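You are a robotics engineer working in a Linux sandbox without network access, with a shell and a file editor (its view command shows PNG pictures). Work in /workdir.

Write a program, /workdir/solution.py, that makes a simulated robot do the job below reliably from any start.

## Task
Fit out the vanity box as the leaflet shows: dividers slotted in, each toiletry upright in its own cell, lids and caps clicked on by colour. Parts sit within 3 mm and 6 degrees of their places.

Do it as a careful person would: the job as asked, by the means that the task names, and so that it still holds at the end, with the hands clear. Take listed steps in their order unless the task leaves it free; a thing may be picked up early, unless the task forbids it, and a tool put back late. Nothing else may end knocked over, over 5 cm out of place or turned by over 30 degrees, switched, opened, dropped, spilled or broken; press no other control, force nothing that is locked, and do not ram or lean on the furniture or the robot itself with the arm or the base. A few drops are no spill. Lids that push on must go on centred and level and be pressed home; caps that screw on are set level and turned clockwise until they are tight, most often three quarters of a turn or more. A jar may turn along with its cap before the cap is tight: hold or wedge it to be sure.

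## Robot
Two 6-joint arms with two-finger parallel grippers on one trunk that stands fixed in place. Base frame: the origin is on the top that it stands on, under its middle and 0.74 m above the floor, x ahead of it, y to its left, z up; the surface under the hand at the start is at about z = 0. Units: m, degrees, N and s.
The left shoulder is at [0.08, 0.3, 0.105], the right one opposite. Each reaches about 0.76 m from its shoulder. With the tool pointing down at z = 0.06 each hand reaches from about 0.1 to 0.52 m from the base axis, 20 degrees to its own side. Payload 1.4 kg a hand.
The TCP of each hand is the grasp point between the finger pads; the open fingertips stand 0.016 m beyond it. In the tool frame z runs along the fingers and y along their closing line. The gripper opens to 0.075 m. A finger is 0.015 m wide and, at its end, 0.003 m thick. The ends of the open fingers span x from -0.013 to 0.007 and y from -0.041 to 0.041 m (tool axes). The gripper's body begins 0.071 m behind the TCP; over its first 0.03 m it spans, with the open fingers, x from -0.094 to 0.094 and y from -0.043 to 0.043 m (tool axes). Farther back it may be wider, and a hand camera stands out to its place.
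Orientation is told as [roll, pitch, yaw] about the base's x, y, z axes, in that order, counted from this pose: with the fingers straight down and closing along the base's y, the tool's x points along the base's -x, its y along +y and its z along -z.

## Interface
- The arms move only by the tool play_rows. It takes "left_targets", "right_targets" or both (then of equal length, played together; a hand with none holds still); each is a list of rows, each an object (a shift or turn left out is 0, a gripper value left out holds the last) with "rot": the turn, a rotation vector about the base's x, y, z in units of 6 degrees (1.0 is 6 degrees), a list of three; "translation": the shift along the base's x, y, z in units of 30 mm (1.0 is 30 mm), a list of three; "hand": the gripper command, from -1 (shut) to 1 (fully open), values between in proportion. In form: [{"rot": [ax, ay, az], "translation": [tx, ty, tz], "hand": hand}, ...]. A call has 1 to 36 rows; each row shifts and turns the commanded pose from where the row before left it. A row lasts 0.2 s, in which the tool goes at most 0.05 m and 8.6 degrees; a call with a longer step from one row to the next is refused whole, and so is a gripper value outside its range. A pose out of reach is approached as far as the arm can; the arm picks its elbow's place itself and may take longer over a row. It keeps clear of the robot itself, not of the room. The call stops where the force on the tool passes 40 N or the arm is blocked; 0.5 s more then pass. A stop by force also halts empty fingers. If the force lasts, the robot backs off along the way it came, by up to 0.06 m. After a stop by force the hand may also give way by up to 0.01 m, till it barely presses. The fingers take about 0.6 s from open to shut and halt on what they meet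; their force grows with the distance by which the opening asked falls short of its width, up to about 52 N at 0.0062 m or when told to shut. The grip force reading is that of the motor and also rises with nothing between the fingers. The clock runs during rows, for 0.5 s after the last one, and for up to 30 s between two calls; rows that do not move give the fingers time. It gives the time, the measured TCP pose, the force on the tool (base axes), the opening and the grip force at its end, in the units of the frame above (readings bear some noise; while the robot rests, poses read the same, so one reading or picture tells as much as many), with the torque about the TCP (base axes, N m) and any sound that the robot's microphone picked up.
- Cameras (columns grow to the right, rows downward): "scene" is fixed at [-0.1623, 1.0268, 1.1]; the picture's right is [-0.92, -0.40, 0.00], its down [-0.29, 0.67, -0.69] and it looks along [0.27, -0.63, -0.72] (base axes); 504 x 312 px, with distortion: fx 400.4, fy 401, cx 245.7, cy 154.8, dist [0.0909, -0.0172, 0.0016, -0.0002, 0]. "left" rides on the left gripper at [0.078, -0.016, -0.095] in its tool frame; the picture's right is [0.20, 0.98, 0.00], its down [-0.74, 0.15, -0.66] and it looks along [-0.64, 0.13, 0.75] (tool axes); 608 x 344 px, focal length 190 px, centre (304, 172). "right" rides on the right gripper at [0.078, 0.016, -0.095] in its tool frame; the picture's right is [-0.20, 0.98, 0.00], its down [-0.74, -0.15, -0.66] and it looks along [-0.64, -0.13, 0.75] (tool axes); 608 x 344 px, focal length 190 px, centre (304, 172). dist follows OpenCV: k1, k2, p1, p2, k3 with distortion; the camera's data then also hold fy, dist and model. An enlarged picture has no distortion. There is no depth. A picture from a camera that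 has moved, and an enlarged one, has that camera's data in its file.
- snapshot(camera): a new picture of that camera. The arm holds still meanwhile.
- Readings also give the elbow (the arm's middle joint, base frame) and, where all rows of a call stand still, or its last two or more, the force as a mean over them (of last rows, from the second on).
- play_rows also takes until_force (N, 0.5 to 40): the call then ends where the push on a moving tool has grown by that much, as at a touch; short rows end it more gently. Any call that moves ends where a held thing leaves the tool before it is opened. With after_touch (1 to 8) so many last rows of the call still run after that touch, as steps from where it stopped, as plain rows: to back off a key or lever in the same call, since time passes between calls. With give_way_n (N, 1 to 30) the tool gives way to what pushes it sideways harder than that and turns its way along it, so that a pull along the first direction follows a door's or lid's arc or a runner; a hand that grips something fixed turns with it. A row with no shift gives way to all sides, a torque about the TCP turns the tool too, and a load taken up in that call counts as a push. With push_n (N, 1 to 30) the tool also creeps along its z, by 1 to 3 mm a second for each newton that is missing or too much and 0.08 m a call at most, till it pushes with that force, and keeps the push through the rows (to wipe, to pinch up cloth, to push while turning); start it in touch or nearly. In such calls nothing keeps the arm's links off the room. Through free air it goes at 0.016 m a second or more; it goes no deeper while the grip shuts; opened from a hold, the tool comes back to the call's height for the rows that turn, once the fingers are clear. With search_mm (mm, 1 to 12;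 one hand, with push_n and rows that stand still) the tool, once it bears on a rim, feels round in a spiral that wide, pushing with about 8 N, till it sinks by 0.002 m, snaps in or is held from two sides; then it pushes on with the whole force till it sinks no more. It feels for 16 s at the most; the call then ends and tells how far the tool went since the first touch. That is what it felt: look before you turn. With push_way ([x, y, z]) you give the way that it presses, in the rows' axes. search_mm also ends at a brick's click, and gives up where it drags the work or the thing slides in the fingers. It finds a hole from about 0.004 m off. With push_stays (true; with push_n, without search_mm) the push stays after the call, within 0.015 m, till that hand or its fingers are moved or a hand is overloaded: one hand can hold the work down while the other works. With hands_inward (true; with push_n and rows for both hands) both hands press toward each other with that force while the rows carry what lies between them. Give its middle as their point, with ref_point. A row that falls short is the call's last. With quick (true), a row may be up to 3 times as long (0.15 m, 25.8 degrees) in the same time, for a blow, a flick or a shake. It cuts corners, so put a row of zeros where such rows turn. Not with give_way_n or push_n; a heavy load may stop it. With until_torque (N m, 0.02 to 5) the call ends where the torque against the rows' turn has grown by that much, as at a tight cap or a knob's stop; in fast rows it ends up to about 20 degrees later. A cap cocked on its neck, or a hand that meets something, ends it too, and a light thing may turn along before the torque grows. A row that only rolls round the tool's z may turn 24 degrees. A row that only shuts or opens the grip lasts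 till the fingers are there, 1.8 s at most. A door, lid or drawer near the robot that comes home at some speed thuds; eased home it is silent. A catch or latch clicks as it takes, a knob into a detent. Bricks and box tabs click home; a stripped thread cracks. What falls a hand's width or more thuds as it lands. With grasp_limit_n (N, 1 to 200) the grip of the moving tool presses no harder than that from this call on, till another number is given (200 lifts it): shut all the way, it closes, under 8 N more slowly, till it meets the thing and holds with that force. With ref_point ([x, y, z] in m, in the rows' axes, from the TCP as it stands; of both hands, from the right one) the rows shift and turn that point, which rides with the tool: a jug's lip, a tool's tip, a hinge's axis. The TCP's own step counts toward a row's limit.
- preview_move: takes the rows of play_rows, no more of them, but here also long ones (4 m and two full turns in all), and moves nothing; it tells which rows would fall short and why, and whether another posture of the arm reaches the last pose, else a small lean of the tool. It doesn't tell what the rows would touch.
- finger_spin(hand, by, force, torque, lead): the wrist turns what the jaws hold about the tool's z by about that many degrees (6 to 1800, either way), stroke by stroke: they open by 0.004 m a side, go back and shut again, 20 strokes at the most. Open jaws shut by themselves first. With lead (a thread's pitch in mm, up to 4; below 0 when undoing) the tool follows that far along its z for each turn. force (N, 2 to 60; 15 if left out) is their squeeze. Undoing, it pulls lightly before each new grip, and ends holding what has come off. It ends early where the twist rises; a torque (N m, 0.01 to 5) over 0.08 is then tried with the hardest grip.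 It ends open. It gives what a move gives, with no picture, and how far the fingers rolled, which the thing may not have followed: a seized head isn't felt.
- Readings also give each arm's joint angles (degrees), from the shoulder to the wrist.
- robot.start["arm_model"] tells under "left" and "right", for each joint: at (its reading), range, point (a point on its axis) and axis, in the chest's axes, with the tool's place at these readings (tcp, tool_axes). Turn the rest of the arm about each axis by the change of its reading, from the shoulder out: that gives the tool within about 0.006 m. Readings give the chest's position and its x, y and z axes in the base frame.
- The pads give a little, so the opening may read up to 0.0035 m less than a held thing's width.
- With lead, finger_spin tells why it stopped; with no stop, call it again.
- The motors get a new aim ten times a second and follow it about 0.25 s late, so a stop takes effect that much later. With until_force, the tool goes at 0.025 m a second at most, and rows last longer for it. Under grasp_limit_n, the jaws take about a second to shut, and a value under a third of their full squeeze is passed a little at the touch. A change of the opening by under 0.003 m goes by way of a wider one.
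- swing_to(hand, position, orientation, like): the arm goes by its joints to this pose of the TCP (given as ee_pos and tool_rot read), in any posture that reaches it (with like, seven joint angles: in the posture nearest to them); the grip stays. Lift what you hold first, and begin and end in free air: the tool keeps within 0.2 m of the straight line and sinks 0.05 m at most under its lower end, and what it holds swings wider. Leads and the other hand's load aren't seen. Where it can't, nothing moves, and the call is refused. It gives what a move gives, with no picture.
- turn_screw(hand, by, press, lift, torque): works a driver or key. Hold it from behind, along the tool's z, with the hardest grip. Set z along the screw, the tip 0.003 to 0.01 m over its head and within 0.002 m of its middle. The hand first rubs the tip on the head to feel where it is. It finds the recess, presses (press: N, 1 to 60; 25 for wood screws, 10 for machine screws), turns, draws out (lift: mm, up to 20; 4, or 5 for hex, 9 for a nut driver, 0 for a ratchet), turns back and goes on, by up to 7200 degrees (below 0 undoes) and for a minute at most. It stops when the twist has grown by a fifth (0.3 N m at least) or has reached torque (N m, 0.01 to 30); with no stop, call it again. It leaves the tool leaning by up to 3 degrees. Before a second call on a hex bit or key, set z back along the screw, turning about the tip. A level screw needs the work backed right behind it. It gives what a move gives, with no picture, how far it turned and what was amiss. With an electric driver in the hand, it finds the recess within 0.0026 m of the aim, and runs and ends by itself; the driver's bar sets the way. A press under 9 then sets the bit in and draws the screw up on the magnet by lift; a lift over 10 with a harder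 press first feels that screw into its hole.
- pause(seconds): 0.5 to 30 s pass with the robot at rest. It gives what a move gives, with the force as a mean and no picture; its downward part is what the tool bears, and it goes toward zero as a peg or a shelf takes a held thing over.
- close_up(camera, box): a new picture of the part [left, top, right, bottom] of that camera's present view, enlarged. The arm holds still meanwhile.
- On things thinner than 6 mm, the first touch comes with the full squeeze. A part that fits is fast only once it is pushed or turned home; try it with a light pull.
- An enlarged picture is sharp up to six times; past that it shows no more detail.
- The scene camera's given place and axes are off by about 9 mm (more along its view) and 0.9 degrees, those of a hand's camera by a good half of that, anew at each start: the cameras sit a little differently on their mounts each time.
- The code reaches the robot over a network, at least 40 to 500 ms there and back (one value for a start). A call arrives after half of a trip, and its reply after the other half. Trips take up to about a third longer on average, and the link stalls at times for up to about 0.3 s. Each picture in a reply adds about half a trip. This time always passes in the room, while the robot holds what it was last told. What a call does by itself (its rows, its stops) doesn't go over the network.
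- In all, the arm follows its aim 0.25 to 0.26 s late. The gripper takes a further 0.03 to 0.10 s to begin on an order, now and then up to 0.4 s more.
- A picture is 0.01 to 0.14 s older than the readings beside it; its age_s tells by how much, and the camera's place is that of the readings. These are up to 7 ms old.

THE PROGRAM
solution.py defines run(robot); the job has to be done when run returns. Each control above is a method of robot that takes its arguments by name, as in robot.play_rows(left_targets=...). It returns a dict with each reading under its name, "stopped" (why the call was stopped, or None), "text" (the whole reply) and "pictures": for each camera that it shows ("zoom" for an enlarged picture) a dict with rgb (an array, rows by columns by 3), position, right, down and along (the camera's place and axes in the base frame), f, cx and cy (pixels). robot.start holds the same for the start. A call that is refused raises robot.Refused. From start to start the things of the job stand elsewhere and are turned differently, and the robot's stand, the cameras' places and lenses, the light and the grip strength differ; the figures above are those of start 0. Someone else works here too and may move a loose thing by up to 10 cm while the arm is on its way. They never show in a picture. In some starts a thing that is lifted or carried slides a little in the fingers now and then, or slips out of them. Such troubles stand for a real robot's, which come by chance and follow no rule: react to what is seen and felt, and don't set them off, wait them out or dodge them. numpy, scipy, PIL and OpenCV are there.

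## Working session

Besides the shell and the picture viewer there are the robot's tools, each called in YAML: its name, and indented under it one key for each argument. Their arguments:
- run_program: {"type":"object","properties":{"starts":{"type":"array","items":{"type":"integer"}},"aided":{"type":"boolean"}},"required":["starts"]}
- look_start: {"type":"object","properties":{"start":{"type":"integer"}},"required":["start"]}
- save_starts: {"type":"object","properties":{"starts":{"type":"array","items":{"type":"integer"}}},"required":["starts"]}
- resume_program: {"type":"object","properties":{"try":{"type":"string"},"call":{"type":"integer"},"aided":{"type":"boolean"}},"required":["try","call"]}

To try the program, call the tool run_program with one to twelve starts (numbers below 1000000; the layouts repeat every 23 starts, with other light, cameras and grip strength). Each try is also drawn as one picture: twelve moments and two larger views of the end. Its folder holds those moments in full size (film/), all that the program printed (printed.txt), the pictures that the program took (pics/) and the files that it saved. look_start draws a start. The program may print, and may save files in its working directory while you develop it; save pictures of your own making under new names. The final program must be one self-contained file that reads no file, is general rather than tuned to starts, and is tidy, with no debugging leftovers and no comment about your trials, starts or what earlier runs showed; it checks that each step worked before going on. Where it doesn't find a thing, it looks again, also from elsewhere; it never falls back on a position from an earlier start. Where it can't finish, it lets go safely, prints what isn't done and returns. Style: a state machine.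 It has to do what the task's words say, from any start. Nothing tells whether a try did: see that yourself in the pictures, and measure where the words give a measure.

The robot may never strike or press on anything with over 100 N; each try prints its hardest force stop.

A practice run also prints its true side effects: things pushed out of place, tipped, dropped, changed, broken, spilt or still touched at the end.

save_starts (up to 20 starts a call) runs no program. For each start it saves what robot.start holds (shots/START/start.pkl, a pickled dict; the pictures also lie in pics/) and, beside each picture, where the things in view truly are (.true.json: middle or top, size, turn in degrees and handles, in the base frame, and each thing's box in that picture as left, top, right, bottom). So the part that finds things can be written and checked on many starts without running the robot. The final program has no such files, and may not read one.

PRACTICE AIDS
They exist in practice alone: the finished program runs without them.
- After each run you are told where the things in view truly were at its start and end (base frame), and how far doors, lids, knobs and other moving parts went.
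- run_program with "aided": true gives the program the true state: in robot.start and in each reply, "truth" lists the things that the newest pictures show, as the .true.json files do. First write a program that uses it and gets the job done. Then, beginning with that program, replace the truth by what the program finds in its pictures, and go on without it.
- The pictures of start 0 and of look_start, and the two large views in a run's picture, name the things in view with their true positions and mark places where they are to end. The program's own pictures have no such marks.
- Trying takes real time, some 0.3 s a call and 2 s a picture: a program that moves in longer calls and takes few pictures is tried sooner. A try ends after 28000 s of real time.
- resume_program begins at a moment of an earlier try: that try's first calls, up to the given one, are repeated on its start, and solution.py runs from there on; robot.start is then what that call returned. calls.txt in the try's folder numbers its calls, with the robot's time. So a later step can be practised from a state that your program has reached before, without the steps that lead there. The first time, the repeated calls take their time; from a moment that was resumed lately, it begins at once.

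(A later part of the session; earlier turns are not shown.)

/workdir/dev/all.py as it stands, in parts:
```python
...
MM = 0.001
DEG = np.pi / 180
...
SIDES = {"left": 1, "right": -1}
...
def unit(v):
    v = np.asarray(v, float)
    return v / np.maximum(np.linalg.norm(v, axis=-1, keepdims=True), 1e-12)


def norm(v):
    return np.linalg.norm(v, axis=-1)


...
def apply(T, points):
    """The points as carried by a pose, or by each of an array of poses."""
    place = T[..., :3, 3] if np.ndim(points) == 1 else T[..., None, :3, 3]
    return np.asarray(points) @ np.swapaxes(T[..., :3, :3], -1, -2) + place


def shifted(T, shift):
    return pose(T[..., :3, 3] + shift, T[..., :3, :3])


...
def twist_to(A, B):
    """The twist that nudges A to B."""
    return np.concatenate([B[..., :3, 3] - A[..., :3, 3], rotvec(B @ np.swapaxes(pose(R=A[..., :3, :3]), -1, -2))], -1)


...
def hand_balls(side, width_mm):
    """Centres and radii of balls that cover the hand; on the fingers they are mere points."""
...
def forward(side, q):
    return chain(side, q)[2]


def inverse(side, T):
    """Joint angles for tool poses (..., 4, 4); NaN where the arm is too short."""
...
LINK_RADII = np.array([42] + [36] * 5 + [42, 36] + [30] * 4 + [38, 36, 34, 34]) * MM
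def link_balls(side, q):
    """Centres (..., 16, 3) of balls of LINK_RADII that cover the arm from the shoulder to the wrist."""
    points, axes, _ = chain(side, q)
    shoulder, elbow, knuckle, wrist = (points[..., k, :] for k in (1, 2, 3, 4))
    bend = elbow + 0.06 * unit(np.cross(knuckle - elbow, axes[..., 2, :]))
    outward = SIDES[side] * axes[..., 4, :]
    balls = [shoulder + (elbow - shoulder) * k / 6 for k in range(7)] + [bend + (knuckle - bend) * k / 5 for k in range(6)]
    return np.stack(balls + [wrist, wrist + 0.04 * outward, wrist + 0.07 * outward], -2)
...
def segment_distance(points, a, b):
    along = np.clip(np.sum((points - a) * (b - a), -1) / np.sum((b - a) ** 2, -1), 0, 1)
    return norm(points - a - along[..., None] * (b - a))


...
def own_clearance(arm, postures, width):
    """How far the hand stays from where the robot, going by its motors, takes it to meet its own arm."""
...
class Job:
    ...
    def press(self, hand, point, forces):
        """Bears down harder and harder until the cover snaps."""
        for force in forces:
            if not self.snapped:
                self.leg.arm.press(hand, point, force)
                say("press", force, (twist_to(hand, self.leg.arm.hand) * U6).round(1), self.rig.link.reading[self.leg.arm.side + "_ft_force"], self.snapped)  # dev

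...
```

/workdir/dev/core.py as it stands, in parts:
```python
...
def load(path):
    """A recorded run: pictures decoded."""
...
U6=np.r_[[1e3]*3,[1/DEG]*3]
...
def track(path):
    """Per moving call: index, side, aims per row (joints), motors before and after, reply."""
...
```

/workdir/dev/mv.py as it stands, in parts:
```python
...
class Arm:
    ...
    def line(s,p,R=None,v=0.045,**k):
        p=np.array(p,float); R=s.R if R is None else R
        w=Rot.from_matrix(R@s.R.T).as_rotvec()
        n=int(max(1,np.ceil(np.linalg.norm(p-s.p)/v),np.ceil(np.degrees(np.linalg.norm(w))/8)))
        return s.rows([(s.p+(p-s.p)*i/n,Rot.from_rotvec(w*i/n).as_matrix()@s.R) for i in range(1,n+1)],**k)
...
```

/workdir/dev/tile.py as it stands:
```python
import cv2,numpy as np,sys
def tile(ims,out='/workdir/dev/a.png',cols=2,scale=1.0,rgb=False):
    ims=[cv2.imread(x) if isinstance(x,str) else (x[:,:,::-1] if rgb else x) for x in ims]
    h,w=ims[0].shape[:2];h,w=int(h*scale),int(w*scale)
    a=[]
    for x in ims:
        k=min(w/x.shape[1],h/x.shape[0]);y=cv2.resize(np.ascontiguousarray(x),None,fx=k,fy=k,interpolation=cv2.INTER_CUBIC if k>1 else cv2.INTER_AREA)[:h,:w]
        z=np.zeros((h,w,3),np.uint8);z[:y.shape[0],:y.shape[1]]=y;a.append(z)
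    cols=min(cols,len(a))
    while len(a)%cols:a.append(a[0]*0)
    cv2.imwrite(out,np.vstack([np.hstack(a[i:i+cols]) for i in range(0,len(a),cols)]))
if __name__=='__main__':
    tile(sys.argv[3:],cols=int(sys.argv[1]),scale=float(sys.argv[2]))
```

View /workdir/dev/a.png

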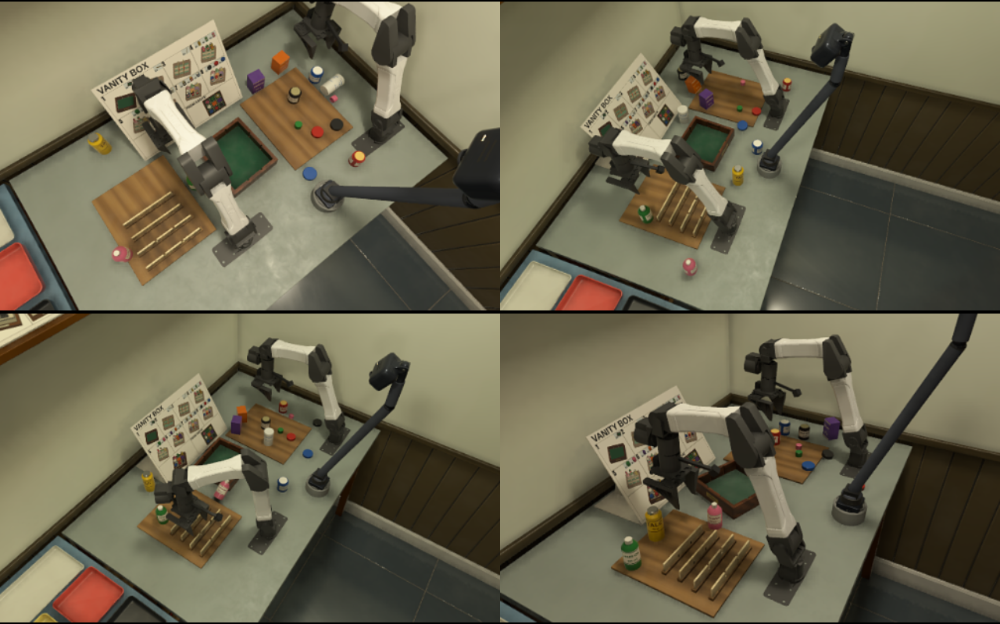

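```bash
cd /workdir/dev && cat > z4.py <<'E'
from z2 import *
from scipy.optimize import least_squares
def pts(side,T):
    q=inverse(side,T);c,r=hand_balls(side,75);return np.vstack([apply(T,c),link_balls(side,q)[9:]]),np.r_[r,LINK_RADII[9:]],np.vstack([c,np.zeros((7,3))+np.arange(9,16)[:,None]*MM])
def sel(what,key): return [(side,shifted(line[k],-sh*unit(line[1][:3,3]-line[0][:3,3])),om) for side,w,line,om,k,why,sh in B if w==what and k and key in why]
def cyl(X,R,H):
    a=norm(X[...,:2])-R;b=X[...,2]-H
    return np.hypot(np.maximum(a,0),np.maximum(b,0))+np.minimum(np.maximum(a,b),0)
if __name__=='__main__':
  for what in ('other','own'):
    R=[]
    for side,T,om in sel(what,'body'):
        X,r,loc=pts(side,T);s=SIDES[side]*(1 if what=='own' else -1);X=X-[0.06,0.3*s,0];X[:,1]*=s
        d=cyl(X,0.042,0.10)-r;j=d.argmin();R.append((d[j]/MM,*loc[j]/MM,*X[j]/MM,-inverse(side,T)[0]/DEG,own_clearance(type('A',(),dict(side=side,motors_for=lambda q:q)),inverse(side,T)[None],.075)[0]/MM))
    R=np.array(R);R=R[np.argsort(R[:,0])];print(what,len(R));print(R[::len(R)//22].round())
  R=[]
  for side,T,om in sel('other','other'):
    X,r,loc=pts(side,T);O=link_balls('left' if side=='right' else 'right',om);s=-SIDES[side]
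    d=cdist(X,O)-LINK_RADII-r[:,None];j,k=np.unravel_index(d.argmin(),d.shape);R.append((d[j,k]/MM,k,*loc[j]/MM,*((X[j]-[0.06,0.3*s,0])*[1,s,1])/MM))
  R=np.array(R);R=R[np.argsort(R[:,0])];print(R[::4].round(),om/DEG)
E
python3 z4.py
```

```text
other 86
[[  -7.    7.   38.   16.   34.   -5.   -3.  -71.   96.]
 [  19.    7.   40.   16.   38.  -47.   63.  -71.  107.]
 [  25.  -71.   62.  -50.  -22.  -63.  105.  -95.  131.]
 [  27.    7.   40.   16.   45.  -52.   38.  -76.  128.]
 [  28.  -94.  -64.  -61.   21.  -66.   80.  -82.  150.]
 [  30.  -94.  -64.  -61.    9.  -62.  123.  -84.  140.]
 [  33.   15.   15.   15.  -14.  -83.  152.  -92.  174.]
 [  35.    7.  -40.   16.   57.  -51.   47.  -72.  118.]
 [  36.    7.  -38.   16.   68.  -39.   45.  -70.  114.]
 [  39.  -94.  -64.  -61.   26.  -77.   97.  -80.  143.]
 [  41.  -59.  -57.  -42.   22.  -75.  120.  -80.  144.]
 [  44.    7.  -40.   16.   47.  -72.   41.  -77.  133.]
 [  48.  -71.  -62.  -50.    6.  -84.  122.  -86.  147.]
 [  50.  -71.  -62.  -50.   21.  -86.  119.  -82.  160.]
 [  51.  -84.  -63.  -56.   25.  -88.  112.  -76.  145.]
 [  53.   -4.  -38.   16.   54.  -78.   28.  -82.  149.]
 [  54.  -71.  -62.  -50.  -44.  -79.  123.  -95.  147.]
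 [  55.   -5.  -62.  -50.  -32.  -85.  125.  -93.  149.]
 [  56.  -82.  -64.  -61.    1.  -98.  100.  -80.  164.]
 [  57.  -71.  -62.  -50.  -12.  -98.   71.  -95.  122.]
 [  60.  -94.   64.  -61.  -33.  -95.  109.  -87.  159.]
 [  60.   -4.   40.   16.   40.  -94.   24.  -76.  148.]
 [  61.   15.   15.   15.   28.  -95.  176.  -87.  156.]
 [  61.  -59.   57.  -42.   -9.  -94.  132.  -86.  144.]
 [  62.  -19.   64.  -61.   22. -102.   94.  -90.  141.]
 [  65.  -76.  -16.  -70.   47. -109.  118.  -76.  150.]
 [  67.   -5.   62.  -50.    3. -103.  126.  -96.  137.]
 [  69.  -19.  -64.  -61.    4. -111.   89.  -96.  171.]
 [  71.  -32.   64.  -61.   28. -109.   71.  -89.  163.]]
own 341
[[  -5.   86.   18. -104.   57.    4.   15.  -14.   -1.]
 [  13.    7.   40.   16.   44.   32.   -1.   11.  -10.]
 [  16.    7.  -57.  -42.   58.    8.   68.  -16.  -15.]
 [  19.    6.  -64.  -61.   56.   25.   56.   14.    1.]
 [  22.    6.   62.  -50.   58.  -28.   76.   -8.   -0.]
 [  23.   86.   18. -104.   59.   52.  123.   42.  -13.]
 [  24.   86.  -18. -104.   83.  -21.  102.    4.   -6.]
 [  25.    6.  -62.  -50.   57.   36.   88.   21.    5.]
 [  26.    7.   43.    0.   67.   -9.  105.  -33.   -7.]
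 [  26.  -44.  -64.  -61.   64.  -23.   89.   -1.    0.]
 [  27.  -94.   64.  -68.   67.  -15.   91.    1.   13.]
 [  28.    7.   44.   -8.   49.  -49.  104.  -34.   -3.]
 [  29.    6.  -62.  -50.   55.  -44.  104.  -42.    0.]
 [  29.  -82.   64.  -61.   37.   61.   71.   53.   14.]
 [  31.   -9.   64.  -68.   43.   59.  100.   47.   -1.]
 [  33.    1.  -48.  -22.   68.    9.  120.   37.   -3.]
 [  37.    6.  -62.  -50.   38.  -68.   97.  -67.   15.]
 [  40.    6.   64.  -68.   68.   47.   98.   67.   12.]
 [  44.  -23.   64.  -68.   58.   64.   71.   31.   22.]
 [  47.   86.  -18. -104.   23.  -36.  167.  -23.  -18.]
 [  52.    6.  -64.  -68.   28.   89.  100.   96.   22.]
 [  56.  -44.  -64.  -61.   41.  -88.   78.  -58.   30.]
 [  61.    6.   64.  -68.   12. -102.   84.  -72.   36.]]
[[  -6.    2.   15.   15.   15.  -44.  -61.  193.]
 [  -0.    4.   15.   15.   15. -105.  -69.  250.]
 [   1.    2.   86.  -18. -104.  -44.  -55.  154.]
 [   3.    2.  -94.  -64.  -61.  -25.  -36.  183.]
 [   6.    0.    7.  -41.    8.   42.   -9.  146.]
 [   7.    1.   -4.   40.   16.    9.  -30.  162.]
 [   8.    2.  -94.  -64.  -61.  -45.  -42.  185.]
 [   9.    0.   -4.   40.   16.   26.  -37.  139.]
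 [  11.    3.  -94.  -40.  -61.  -71.  -48.  209.]
 [  12.    0.   -4.   38.   16.   11.  -44.  133.]
 [  14.    0.  -94.   64.  -61.   54.  -38.  126.]
 [  14.    0.  -84.   63.  -56.   33.  -50.  126.]
 [  16.    0.    7.  -41.   12.   60.  -31.   77.]
 [  17.    2.  -60.  -62.  -50.   -4.  -40.  182.]
 [  19.    0.    8.  -47.  -17.    3.  -56.  120.]
 [  19.    0.  -94.  -64.  -61.   41.  -48.  137.]
 [  21.    0.  -94.   40.  -61.   35.  -57.  125.]
 [  23.    1.    7.   40.   16.   12.  -51.  159.]
 [  30.    0.    7.  -40.   16.   17.  -71.  101.]
 [  33.    0.   -4.   40.   16.   28.  -64.  142.]
 [  44.    0.   -4.   57.  -42.   25.  -80.  137.]
 [  50.    0.  -59.  -40.  -42.   61.  -80.  123.]
 [  60.    0.  -84.   41.  -56.   62.  -63.  173.]] [ -0.556 -41.972 111.122  74.451  89.711  -0.528]
```

```bash
cd /workdir/dev && cat > z5.py <<'E'
from z4 import *
def box(X,c,h):
    d=np.abs(X-c)-h
    return norm(np.maximum(d,0))+np.minimum(d.max(-1),0)
Xs=[];W=[]
for what in ('other','own'):
    for side,T,om in sel(what,'body'):
        X,r,loc=pts(side,T);s=SIDES[side]*(1 if what=='own' else -1);X=X-[0.06,0.3*s,0];X[:,1]*=s;Xs.append(X);W.append(what=='own')
X=np.array(Xs);W=np.array(W)
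for name,model,p0 in (('box',lambda p:box(X,np.array([p[0],0,0]),p[1:4])-p[4],[0,0.04,0.1,0.08,0.01]),
     ('caps',lambda p:segment_distance(X,np.array([p[0],-p[1],p[2]]),np.array([p[0],p[1],p[2]]))-p[3],[0,0.06,0.04,0.06])):
    f=lambda p:(model(p)-r).min(1)/MM
    o=least_squares(f,p0,loss='cauchy',f_scale=2,x_scale=0.01);e=f(o.x);print(name,o.x/MM)
    for w in (0,1): print(np.percentile(e[W==w],[0,2,5,25,50,75,95,98,100]))
    if name=='box':
        j=(model(o.x)-r).argmin(1);R=np.c_[e,W,loc[j]/MM,X[np.arange(len(X)),j]/MM];R=R[np.argsort(e)];print(R[:30:3].round(),R[-60::3].round())
E
python3 z5.py
```

```text
box [  10.174  813.327  887.845  861.663 -783.646]
[-27.364 -13.623  -8.834  -3.952  -0.426   3.342   8.756  10.04   12.106]
[-25.436 -11.881  -9.988  -3.432   4.047  18.587  35.583  50.426  67.217]
[[-27.   0.   7. -38.   4.   8. -76.   1.]
 [-18.   1.  -4.  38.  16.  12. -83.  60.]
 [-14.   1.   1.  38.  16.  25.  82.  64.]
 [-12.   1. -17. -43.   0.   5. -92.  66.]
 [-11.   1. -36.  48. -22.  29.  85.  64.]
 [-10.   1. -38. -53. -35.  30.  89.  67.]
 [-10.   0. -24.  38.  -8.  26. -94.  68.]
 [-10.   1. -16. -62. -50.  26. -94.  66.]
 [-10.   0.  -7. -41.  12.  22. -95.  66.]
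 [ -9.   1.   7. -38.  -8.  31.  92.  68.]] [[  24.    1.   86.   18. -104.   73.   30.  122.]
 [  24.    1.  -48.  -53.  -35.   58.   55.  102.]
 [  25.    1.    6.  -62.  -50.   64.   -6.  100.]
 [  25.    1.   -4.  -32.  -70.   79.  -41.   91.]
 [  25.    1.  -49.   62.  -50.   65.  -70.  102.]
 [  26.    1.   86.   18. -104.   61.  -31.  124.]
 [  26.    1.    6.   62.  -50.   66.  -18.  100.]
 [  27.    1.    8.  -47.  -17.   66.   59.  103.]
 [  27.    1.  -94.   64.  -68.   67.  -15.   91.]
 [  28.    1.   86.   18. -104.   71.   34.  126.]
 [  29.    1.    7.   57.  -42.   67.  -12.  107.]
 [  30.    1.    7.  -43.    0.   69.   11.  107.]
 [  31.    1.    6.   62.  -50.   71.  -75.  104.]
 [  33.    1.    7.   57.  -42.   70.   -1.  111.]
 [  36.    1.   -4.  -32.  -70.   62.  154.  124.]
 [  39.    1.    8.   39.  -35.    8. -143.  106.]
 [  44.    1.   86.   18. -104.   62.  -22.  142.]
 [  45.    1.   86.   18. -104.   73.    6.  143.]
 [  54.    1.   -4.   32.  -70.  100.   90.  146.]
 [  59.    1.   86.   18. -104.   41.  -37.  157.]]
caps [-6.398 47.173 51.803 62.694]
[-19.637 -18.097 -15.337  -3.725   1.14    4.317   7.195   8.155   9.497]
[-43.858 -24.18  -19.801  -7.35   -0.017  10.329  30.979  34.559  45.458]
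```

```bash
cd /workdir && awk -F'[][]' '$2>=979 && $2<=990 || $2>=1012 && $2<=1025 || $2>=1047' runs/024_start53/say.txt | grep -v -E "drift" | cut -c1-200 | head -40; echo; awk -F'[][]' '$2>=141 && $2<=212' runs/024_start52/say.txt | grep -v -E "drift" | cut -c1-200 | head -24; cat dev/r1.py dev/rp.py dev/v2.py
```

```text
[979] == choose t=1305
[979] == approach t=1305
[979] balm lid left final [6.7 2.3 1.9] lean -8 [ 2.  0. 18.]
[981] TROUBLE there is no room for the hand
[981] == recover t=1310
[981] == resume t=1310
[981] == choose t=1310
[981] == approach t=1310
[981] balm lid left final [7.8 2.3 1.9] lean -16 [ 3.  0. 18.]
[985] recognise ['0.89/980/0.99/t0', '0.90/980/0.97/t1', '0.54/988/0.82/t180', '0.52/985/0.98/t172', '0.89/982/0.95/t1', '0.95/975/0.98/t0', '0.96/978/0.96/t0', '0.60/992/0.81/t180', '0.60/990/0.98/t1
[985] off plan [ 0.7  0.9  4.9 -0.6 -1.1  0. ]
[985] == grasp t=1326
[989] TROUBLE the fingers do not get round it
[989] == recover t=1332
[1012] TROUBLE there is no room for the hand
[1012] == recover t=1378
[1012] == resume t=1378
[1012] == choose t=1378
[1012] == approach t=1378
[1012] balm lid left final [10.4  2.3  1.9] lean -8 [ 2.  0. 18.]
[1012] TROUBLE there is no room for the hand
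[1012] == recover t=1378
[1012] == resume t=1378
[1012] == choose t=1378
[1012] == approach t=1378
[1012] face clay lid left final [9.6 2.6 1.8] lean -45 [ 8.  0. 17.]
[1017] recognise ['0.93/905/0.60/t11', '0.48/1085/0.58/t168', '0.49/1082/0.53/t169', '0.88/1002/0.63/t11', '0.93/905/0.60/t11', '0.84/935/0.59/t0', '0.45/1295/0.51/t180', '0.43/1292/0.49/t180', '0.83/
[1017] off plan [-1.8 -0.7  6.7 -0.7  1.9 -0.2]
[1017] == grasp t=1386
[1024] grasp miss [-0.1 -1.6  7.2 -0.3  1.6  0.6] opening 63
[1024] TROUBLE the fingers do not get round it
[1024] == recover t=1394
[1047] == resume t=1424
[1047] == choose t=1424
[1047] == approach t=1424
[1047] face clay lid left final [12.3  2.5  1.8] lean 45 [-8.  0. 18.]
[1047] TROUBLE there is no room for the hand
[1047] == recover t=1424
[1047] == resume t=1424
[1047] == choose t=1424

[141] inspect ['0.85/1957']
[141] check True [-0.1 -0.  -0.6 -0.1 -0.1  0. ] TRUE [ 1.  -0.5 -0. ]
[141] == choose t=242
[141] == approach t=242
[141] long divider left final [5.6 1.2 1.2] lean -16 [ 3.  0. 32.]
[146] recognise ['0.90/665/-0.07/t1']
[146] == seek t=253
[157] == choose t=268
[157] == approach t=268
[157] == seek t=268
[168] == choose t=291
[168] == approach t=291
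[168] == seek t=291
[181] == choose t=312
[181] == approach t=312
[181] == seek t=312
[195] == choose t=349
[195] == approach t=349
[195] == seek t=349
[206] == choose t=368
[206] == approach t=368
[206] long divider left final [6.  1.5 1.2] lean -16 [ 3.  0. 32.]
[211] recognise ['0.28/710/-0.02/t2']
[211] == seek t=378
from rp import *
# r1.py RUN/CALL[:k,k] ... : fits of states that move a part
ims=[]
for a in sys.argv[1:]:
    run,a=a.split('/');c,*ks=a.replace(':',',').split(',');job,state=start(run,int(c));step(state)
    F=[f for f in FITS if not f.marks]
    ims+=[show(F[k],v,12,3) for k in (map(int,ks) if ks else range(len(F))) for v in F[k].views]
sheet(ims,420,330)
"""Replays the pictures of a recorded run from a checkpoint; motions are skipped. FITS collects every fit."""
from core import *
import core
class R: log=[]
FITS=[];CUR=dict(i=0,D=None)
class End(BaseException): pass
def advance(link,to_picture=True):
    D=CUR['D'];off=D.get('offset',0)
    while True:
        if CUR['i']-off>=len(D['log']) or CUR['i']>=CUR['stop']: raise End
        n,k,r,_=D['log'][CUR['i']-off]
        if n in('snapshot','close_up') and not to_picture: break
        CUR['i']+=1
        if isinstance(r,str) or n=='preview_move': continue
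        link.reading.update(r)
        if n in('snapshot','close_up'): break
    for a in link.arms:
        if a.held: a.held.T=a.hand@a.hold
    return k,r
def look(self,points=None):
    k,r=advance(self.link);assert k['camera']==self.side,(CUR['i'],k,self.side)
    s=Shot(list(r["pictures"].values())[0],self,None if points is None else norm(points.mean(0)-(self.hand@self.mount)[:3,3]));s.call=CUR['i'];return s
def moved(arm):
    try: advance(arm.link,False)
    except End: pass
Arm.look=look
for n in('send','draw','settle','follow','glide','press','relax','open_to','play'): setattr(Arm,n,lambda s,*a,**k:moved(s))
Rig.go=lambda s,arm,*a,**k:moved(arm)
Rig.hover=lambda s,arm,*a,**k:moved(arm)
Rig.descend=lambda s,arm,*a,**k:moved(arm) or 0
Rig.withdraw=lambda s,arm,*a,**k:moved(arm)
Rig.viewpoint=lambda s,arm,*a,**k:(arm.posture,0)
_init=Fit.__init__
def init(s,views,world,free,marks=(),stages=((1,7),(0,5),(0,2.5))):
    s.before={m:m.T for m in free};_init(s,views,world,free,marks,stages)
    s.after={m:m.T for m in list(free)+list(views)+list(world)};s.call=CUR['i'];s.free,s.marks,s.stages=free,marks,stages;FITS.append(s)
Fit.__init__=init
_cache={}
def start(run,call,stop=None,quiet=False):
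    if run not in _cache: _cache[run]=load(run)
    D=CUR['D']=_cache[run];CUR['i']=call
    later=sorted(c for c in D['states'] if c>call);CUR['stop']=stop or (later[0] if later else 10**9)
    core.REC=R;core.checkpoint=lambda j,s:None;core.say=(lambda *a:None) if quiet else lambda *a:print(f"[{CUR['i']}]",*a)
    class Rob:
        class Refused(Exception): pass
    FITS.clear()
    return restore(Rob(),pickle.loads(D['states'][call]))
def step(state):
    try: return state()
    except End: pass
    except Trouble as e: core.say('TROUBLE',e)
def show(fit,view,crop=None,scale=2,gamma=0.7):
    """Expected edge points after the fit: green where matched, red where not."""
    for m,T in fit.after.items(): m.T=T
    im=cv2.resize(np.uint8(255*(view.rgb/255)**gamma),None,fx=scale,fy=scale,interpolation=cv2.INTER_CUBIC);allu=[]
    for t in fit.things:
        P,uv,ac,pa,_=expected_edges(view,t,view.hiders+fit.world)
        if not len(uv): continue
        off,mer=seen_edges(view,uv,ac,pa,3);good=(mer*(np.abs(off)<1.1)).max(1)/0.3
        for u,g in zip(uv,np.minimum(good,1)): cv2.circle(im,tuple(np.int32(np.round(((u+0.5)*scale-0.5)*16))),16,(int(255*(1-g)),int(255*g),0),-1,cv2.LINE_AA,4)
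        allu+=list(uv)
    if crop and allu:
        lo=np.maximum(np.min(allu,0)-crop,0)*scale;hi=(np.max(allu,0)+crop)*scale;im=im[int(lo[1]):int(hi[1]),int(lo[0]):int(hi[0])]
    return im
def sheet(ims,w=400,h=300,cols=3):
    out=[]
    for i in ims:
        s=min(w/i.shape[1],h/i.shape[0]);i=cv2.resize(i,None,fx=s,fy=s,interpolation=cv2.INTER_AREA if s<1 else cv2.INTER_CUBIC)[:h,:w]
        c=np.zeros((h,w,3),np.uint8);c[:i.shape[0],:i.shape[1]]=i;out.append(c)
    tile(out,cols=cols,rgb=True)
from rp import *
D=load(sys.argv[1]);off=D.get('offset',0)
sheet([np.uint8(255*(list(D['log'][int(c)-1-off][2]['pictures'].values())[0]['rgb']/255)**.75) for c in sys.argv[2:]],540,306,2)
```

```bash
cd /workdir/dev && python3 v2.py 024_start52 146 211 && cp a.png b.png && python3 v2.py 024_start53 985 1017 && python3 -c "
import cv2,numpy as np
cv2.imwrite('a.png',np.vstack([cv2.imread('b.png'),cv2.imread('a.png')]))"; cat ../src/h_search.py
```

```text
# ---------------------------------------------------------------- finding things by their colours

class Evidence:
    """What a view says about where a thing may be, beside the things that are known already."""

    def __init__(self, view, known):
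        self.view = view
        w, h = view.size // 4
        grid = np.stack(np.meshgrid(np.arange(w), np.arange(h)), -1).reshape(-1, 2) * 4 + 1.5
        _, depth, _, paints = cast(view.hiders + known, view.eye, view.rays(grid))
        self.depth, self.usual = np.minimum(depth, 9).reshape(h, w), np.zeros(view.rgb.shape[:2], np.float32)
        for paint in np.unique(paints):
            name = PAINT_NAMES[paint]
            where = cv2.dilate(np.uint8(paints == paint).reshape(h, w), np.ones((3, 3)))
            where = cv2.resize(where, tuple(view.size), interpolation=cv2.INTER_NEAREST)
            self.usual = np.maximum(self.usual, where * (view.like(name) if PAINTS[name] else np.float32(0.6)))

    def news(self, paint, at):
        """How well the pixels at (rows, columns) suit a paint and not the known things."""
        return self.view.like(paint, at) * (1 - self.usual[at])

    def pixels(self, uv):
        uv = np.clip(uv + 0.5, 0, self.view.size // 4 * 4 - 1).astype(int)
        return uv[..., 1], uv[..., 0]

    def weigh(self, thing, poses):
        """For each pose: the area that speaks for it less the area that speaks against it, and the area in sight.

        A thing should show its own paints, and they should end at its outline.
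        """
        view, (points, normals, paints, area) = self.view, thing.shape.skin
        local = (inv(view.T) @ poses).astype(np.float32)
        X = apply(local, points.astype(np.float32))
        distance = np.sqrt(np.einsum("...i,...i", X, X))
        facing = -np.einsum("...i,...i", X, normals.astype(np.float32) @ local[:, :3, :3].transpose(0, 2, 1))
        uv = project(X, view.f, view.centre.astype(np.float32))
        v, u = self.pixels(uv)
        shown = area * np.maximum(facing, 0) / distance * (view.inside(uv) & (self.depth[v // 4, u // 4] > distance - 6 * MM))
        worth = np.zeros(shown.shape, np.float32)
        for paint in np.unique(paints):
            name, at = PAINT_NAMES[paint], (v[:, paints == paint], u[:, paints == paint])
            like = view.like(name, at) if PAINTS[name] else np.maximum(view.like("white", at), view.like(thing.paint, at)).clip(0.55)
            worth[:, paints == paint] = like * (2 - self.usual[at]) - 1
        ways = np.c_[np.cos(np.arange(10) * 36 * DEG), np.sin(np.arange(10) * 36 * DEG)].astype(np.float32)
        ring = np.take_along_axis(uv, (uv @ ways.T).argmax(1)[..., None], 1)
        ring = ring + ways * (2 + 4 * MM * view.f / distance.mean(1))[:, None, None]
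        around = self.news(thing.paint, self.pixels(np.concatenate([ring, (ring + np.roll(ring, 1, 1)) / 2], 1)))
        seen = shown.sum(1)
        return (shown * worth).sum(1) - 0.8 * around.mean(1) * seen, seen

    def votes(self, points, paints):
        """How well each point shows one of the paints, and whether it is in sight at all."""
        X = self.view.local(points)
        uv = project(X, self.view.f, self.view.centre)
        v, u = self.pixels(uv)
        seen = self.view.inside(uv) & (self.depth[v // 4, u // 4] > norm(X) - 6 * MM)
        return np.max([self.news(paint, (v, u)) for paint in paints], 0) * seen, seen


def weigh(evidence, thing, poses):
    """The merit of each pose in several views: about 1 at best, and small if little is in sight."""
    weight, seen = np.sum([each.weigh(thing, poses) for each in evidence], 0)
    return weight / (0.3 * seen + 0.7 * len(evidence) * len(thing.shape.skin[0]) * thing.shape.skin[3] / 4)


def tally(evidence, paints, xs, ys, heights):
    """For a grid of points: the votes of all the views for some paints, and how many views see each point."""
    grid = np.stack(np.meshgrid(xs, ys, heights, indexing="ij"), -1)
    return np.sum([each.votes(grid, paints) for each in evidence], 0)


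def likely_places(evidence, thing, low, high, count):
    """For each of a thing's cues, the places within an area at which the views agree best in showing it."""
    pitch = max(8 * MM, thing.reach / 8)
    heights = np.linspace(12 * MM, max(12 * MM, thing.shape.bounds[1][2]), 1 + int(thing.shape.bounds[1][2] / (2 * pitch)))
    xs, ys = (np.arange(a, b, pitch) for a, b in zip(low, high))
    places = []
    for cue in thing.cues:
        votes, seen = tally(evidence, [cue], xs, ys, heights)
        score = cv2.GaussianBlur((votes / (seen + 1)).max(2) ** 2, (0, 0), 0.25 * thing.reach / pitch)
        for _ in range(count):
            i, j = np.unravel_index(score.argmax(), score.shape)
            place = np.array([xs[i], ys[j]])
            if score[i, j] > 0.01 and all(norm(place - other) > 0.4 * thing.reach for other in places):
                places.append(place)
            score[np.hypot(xs[:, None] - xs[i], ys - ys[j]) < 0.02 + thing.reach] = 0
    return places


def grounded(thing, centres, R, ground):
    """Poses with the middle over the centres and the lowest corner at the height of the ground."""
    T = pose(np.c_[centres[:, :2], ground], R)
    T[:, :2, 3] -= (R @ thing.middle)[:, :2]
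    T[:, 2, 3] -= (thing.shape.corners @ R[:, 2].T).min(0)
    return T


def search(evidence, thing, place, rest, rng, ground=(0.0, 0.0), turn=np.pi):
    """The merit and the best pose of a thing that rests in some way near a place; poses are drawn and bred."""
    tilt, play, roll = np.array(rest) * DEG
    spread = 6 * MM + 0.3 * thing.reach
    drawn = rng.normal([*place, 0, np.mean(ground), tilt], [spread, spread, turn, np.ptp(ground), play], (300, 5))
    for shrink in (0.4, 0.25, 0.12, 0.06, 0):
        drawn[:, 3] = np.clip(drawn[:, 3], *ground)
        poses = grounded(thing, drawn, spin(2, drawn[:, 2]) @ spin(0, drawn[:, 4]) @ spin(2, roll), drawn[:, 3])
        merit = weigh(evidence, thing, poses)
        order = np.argsort(-merit)
        elite = drawn[order[:10]]
        step = shrink * np.array([spread, spread, min(turn, 0.9), 2 * np.ptp(ground), play])
        drawn = np.vstack([elite, np.repeat(elite, 9, 0) + rng.normal(0, step, (90, 5))])
    return merit[order[0]], poses[order[0]]
```

View /workdir/dev/a.png

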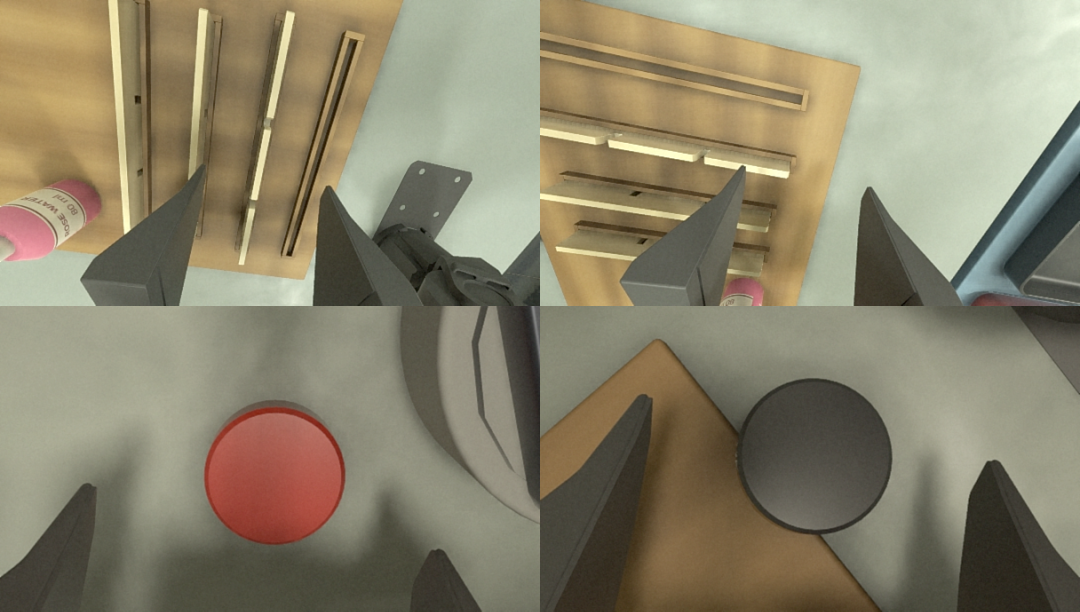

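```bash
cd /workdir/dev && cat > z1.py <<'E'
from core import *
D=load('024_start53')
for i,side,A,m0,m1,rep in track(D):
    if 985<i<990 or 1017<i<1025 or 1052<i<1060:
        T=forward(side,A[-1]);print(i,side,len(A)-1,(T[:3,3]/MM).round(1),(twist_to(T,forward(side,m1))*U6).round(1),rep[side+'_ft_force'],((A[-1]-m1)/DEG).round(1),(m1/DEG).round(),rep['text'][:60].replace('\n',' '))
print(D['log'][1023][2]['text'])
for c in (985,1017):
    S=pickle.loads(D['states'][c]);print(S['arms'][0]['errors'][:12]/DEG, S['seen'][:3,3], S['leg']['start'][:3,3])
E
python3 z1.py; grep -h "off plan" ../runs/024_*/say.txt | tr -d '[]' | awk '{print $6}' | sort -n | awk '{a[NR]=$1} END{for(i=0;i<=10;i++) printf "%s ", a[int(1+i*(NR-1)/10)]; print NR}'
```

```text
986 left 1 [ 23.5 -81.6  83.4] [ 0.7 -4.4  5.1 -0.7  0.5  0.7] [0.2, -0.5, 1.5] [ 0.3 -0.3  1.6 -0.7  0.6 -0.3] [84. 40. 64. 84. 75. 49.] t: 1328.1 left_ee_pos: [0.0242, -0.086, 0.0885] left_tool_ro
988 left 9 [ 23.3 -79.8  25.3] [-0.1 -4.4 13.8 -1.1  0.4  0.1] [1.2, -3.9, 6.7] [ 0.1  0.5  2.5 -2.   0.5  0.2] [85. 45. 67. 81. 76. 50.] t: 1330.6 left_ee_pos: [0.0232, -0.0842, 0.0391] left_tool_r
989 left 2 [ 26.7 -79.7  17.1] [-1.2 -4.6 21.4 -1.4  0.1  0. ] [-0.3, -2.8, 10.3] [-0.1  1.3  3.  -3.   0.3 -0.1] [84. 45. 67. 81. 76. 49.] t: 1331.6 left_ee_pos: [0.0255, -0.0843, 0.0385] left_tool_r
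1018 left 1 [ 174.2 -275.5   64.3] [ 3.7 -1.4  4.3 -0.5 -1.  -0. ] [-2.8, 8.2, -1.2] [ 0.2 -0.4  1.9 -0.9 -0.6  0.5] [ 66.  61.  40.  61.  58. 109.] t: 1388.2 left_ee_pos: [0.1779, -0.2769, 0.0686] left_tool_r
1020 left 7 [ 178.1 -273.3   17.8] [-1.7 -2.3 12.2  0.1 -0.5  0. ] [-3.7, 6.4, 2.4] [-0.4  0.2  2.6 -2.5 -0.6 -0.3] [ 66.  63.  45.  56.  55. 110.] t: 1390.3 left_ee_pos: [0.1764, -0.2756, 0.03] left_tool_rot
1021 left 1 [ 181.1 -277.8   13.8] [-3.6 -0.2 17.2  0.7  0.4 -0. ] [-6.6, 10.3, 3.8] [-0.4  0.4  3.4 -4.3 -0.  -0.4] [ 66.  64.  44.  56.  55. 111.] t: 1391.1 left_ee_pos: [0.1775, -0.278, 0.031] left_tool_rot
1022 left 1 [ 183.1 -279.8    8.7] [-3.9 -2.2 24.4 -0.1  0.8  0.5] [-2.8, 5.8, 8.1] [-0.4  1.4  2.4 -3.3  0.5 -1.3] [ 66.  63.  45.  54.  55. 111.] t: 1392.1 left_ee_pos: [0.1792, -0.282, 0.0331] left_tool_ro
1023 left 1 [ 183.2 -277.9    1.3] [-3.6 -4.2 31.8 -0.3  1.4  1. ] [-4.8, 5.5, 7.0] [-0.4  1.5  3.5 -4.1  0.9 -2.1] [ 66.  64.  43.  55.  54. 111.] t: 1392.9 left_ee_pos: [0.1796, -0.2821, 0.0331] left_tool_r
1024 left 1 [ 184.1 -276.3   -2.9] [-4.7 -5.6 35.9 -1.   2.2  1.3] [-1.3, 0.8, 8.9] [-0.3  2.   2.8 -3.3  1.9 -2.8] [ 66.  64.  43.  55.  54. 111.] t: 1393.8 left_ee_pos: [0.1794, -0.2819, 0.033] left_tool_ro
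1054 left 8 [ 182.1 -278.1   29.1] [-3.2 -2.9  4.7  0.4 -0.3 -0.1] [-3.4, 4.0, 0.7] [-0.5 -0.8  2.9 -2.1 -0.5 -0.3] [ 66.  65.  41.  57.  55. 110.] t: 1450.1 left_ee_pos: [0.1789, -0.281, 0.0338] left_tool_ro
1055 left 2 [ 186.3 -283.    31.3] [-2.  -2.4  3.6  0.2 -0.2 -0.2] [-2.1, 3.8, 0.7] [-0.3 -0.9  2.8 -1.9 -0.3 -0. ] [ 66.  66.  40.  56.  55. 110.] t: 1451.1 left_ee_pos: [0.1843, -0.2854, 0.0349] left_tool_r
1056 left 1 [ 182.2 -276.9   21.5] [ 1.9 -7.9 13.4 -2.1 -1.2 -0.2] [-5.3, 8.2, 1.6] [-0.2 -0.3  3.1 -0.4 -0.2  0. ] [ 65.  66.  40.  57.  54. 110.] t: 1451.9 left_ee_pos: [0.1841, -0.2848, 0.0349] left_tool_r
1057 left 1 [ 179.8 -274.5   13.2] [  3.6 -10.2  21.3  -2.9  -2.2  -0.1] [-2.7, 5.6, 3.4] [-0.2  0.4  3.6 -0.5 -0.8  0.1] [ 65.  66.  39.  57.  54. 110.] t: 1452.7 left_ee_pos: [0.1834, -0.2847, 0.0345] left_tool_r
1058 left 1 [ 178.  -272.2    5.5] [  4.5 -12.5  29.7  -4.   -1.9  -0.3] [-5.4, 10.7, 5.1] [-0.1  0.4  4.9 -1.   0.   0.2] [ 65.  67.  38.  58.  53. 110.] t: 1453.7 left_ee_pos: [0.1825, -0.2847, 0.0352] left_tool_r
1059 left 1 [ 177.9 -271.9    0.5] [  5.5 -13.1  34.8  -4.7  -1.9   0.3] [-4.1, 7.5, 5.6] [-0.   1.8  3.   0.5  0.1 -0.4] [ 65.  67.  39.  57.  53. 111.] t: 1454.6 left_ee_pos: [0.1834, -0.285, 0.0353] left_tool_ro
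t: 1393.8
left_ee_pos: [0.1794, -0.2819, 0.033]
left_tool_rot: [-5.9, 39.0, 37.5]
left_ft_force: [-1.3, 0.8, 8.9]
left_wrist_torque: [1.02, -0.5, 0.4]
left_width: 0.063
left_grip_force: 1.3
left_joint angles: [65.7, 64.3, 0.0, 42.9, 55.5, 54.1, 110.9]
left_elbow: [0.166, 0.0651, 0.2199]
right_ee_pos: [0.16, -0.4008, 0.2191]
right_tool_rot: [-6.3, -33.4, -36.7]
right_ft_force: [1.1, 2.3, 0.9]
right_wrist_torque: [0.02, 0.09, -0.08]
right_width: 0.061
right_grip_force: 0.1
right_joint angles: [-38.6, -43.2, 0.0, 111.7, 77.9, 95.3, -1.6]
right_elbow: [-0.066, -0.2001, 0.297]
left joints allow a turn about the tool's z of: [20.0, -10.0]
chest position: [0.0003, 0.0, 0.1051]
chest axes: [[1.0, 0.0, 0.0001], [0.0, 1.0, -0.0001], [-0.0001, 0.0001, 1.0]]
[ 0.378  0.004 -0.741 -3.287  0.818  1.07  -0.    -0.014  0.157  0.182  0.793  0.   ] [ 0.022 -0.091  0.005] [ 0.021 -0.092  0.   ]
[ 0.378  0.004 -0.741 -3.287  0.818  1.07  -0.    -0.014  0.157  0.182  0.793  0.   ] [ 0.179 -0.291  0.012] [ 0.181 -0.29   0.005]
-18.1 -0.8 -0.2 0.3 0.7 1. 1.4 1.9 2.5 4. 16.1 184
```

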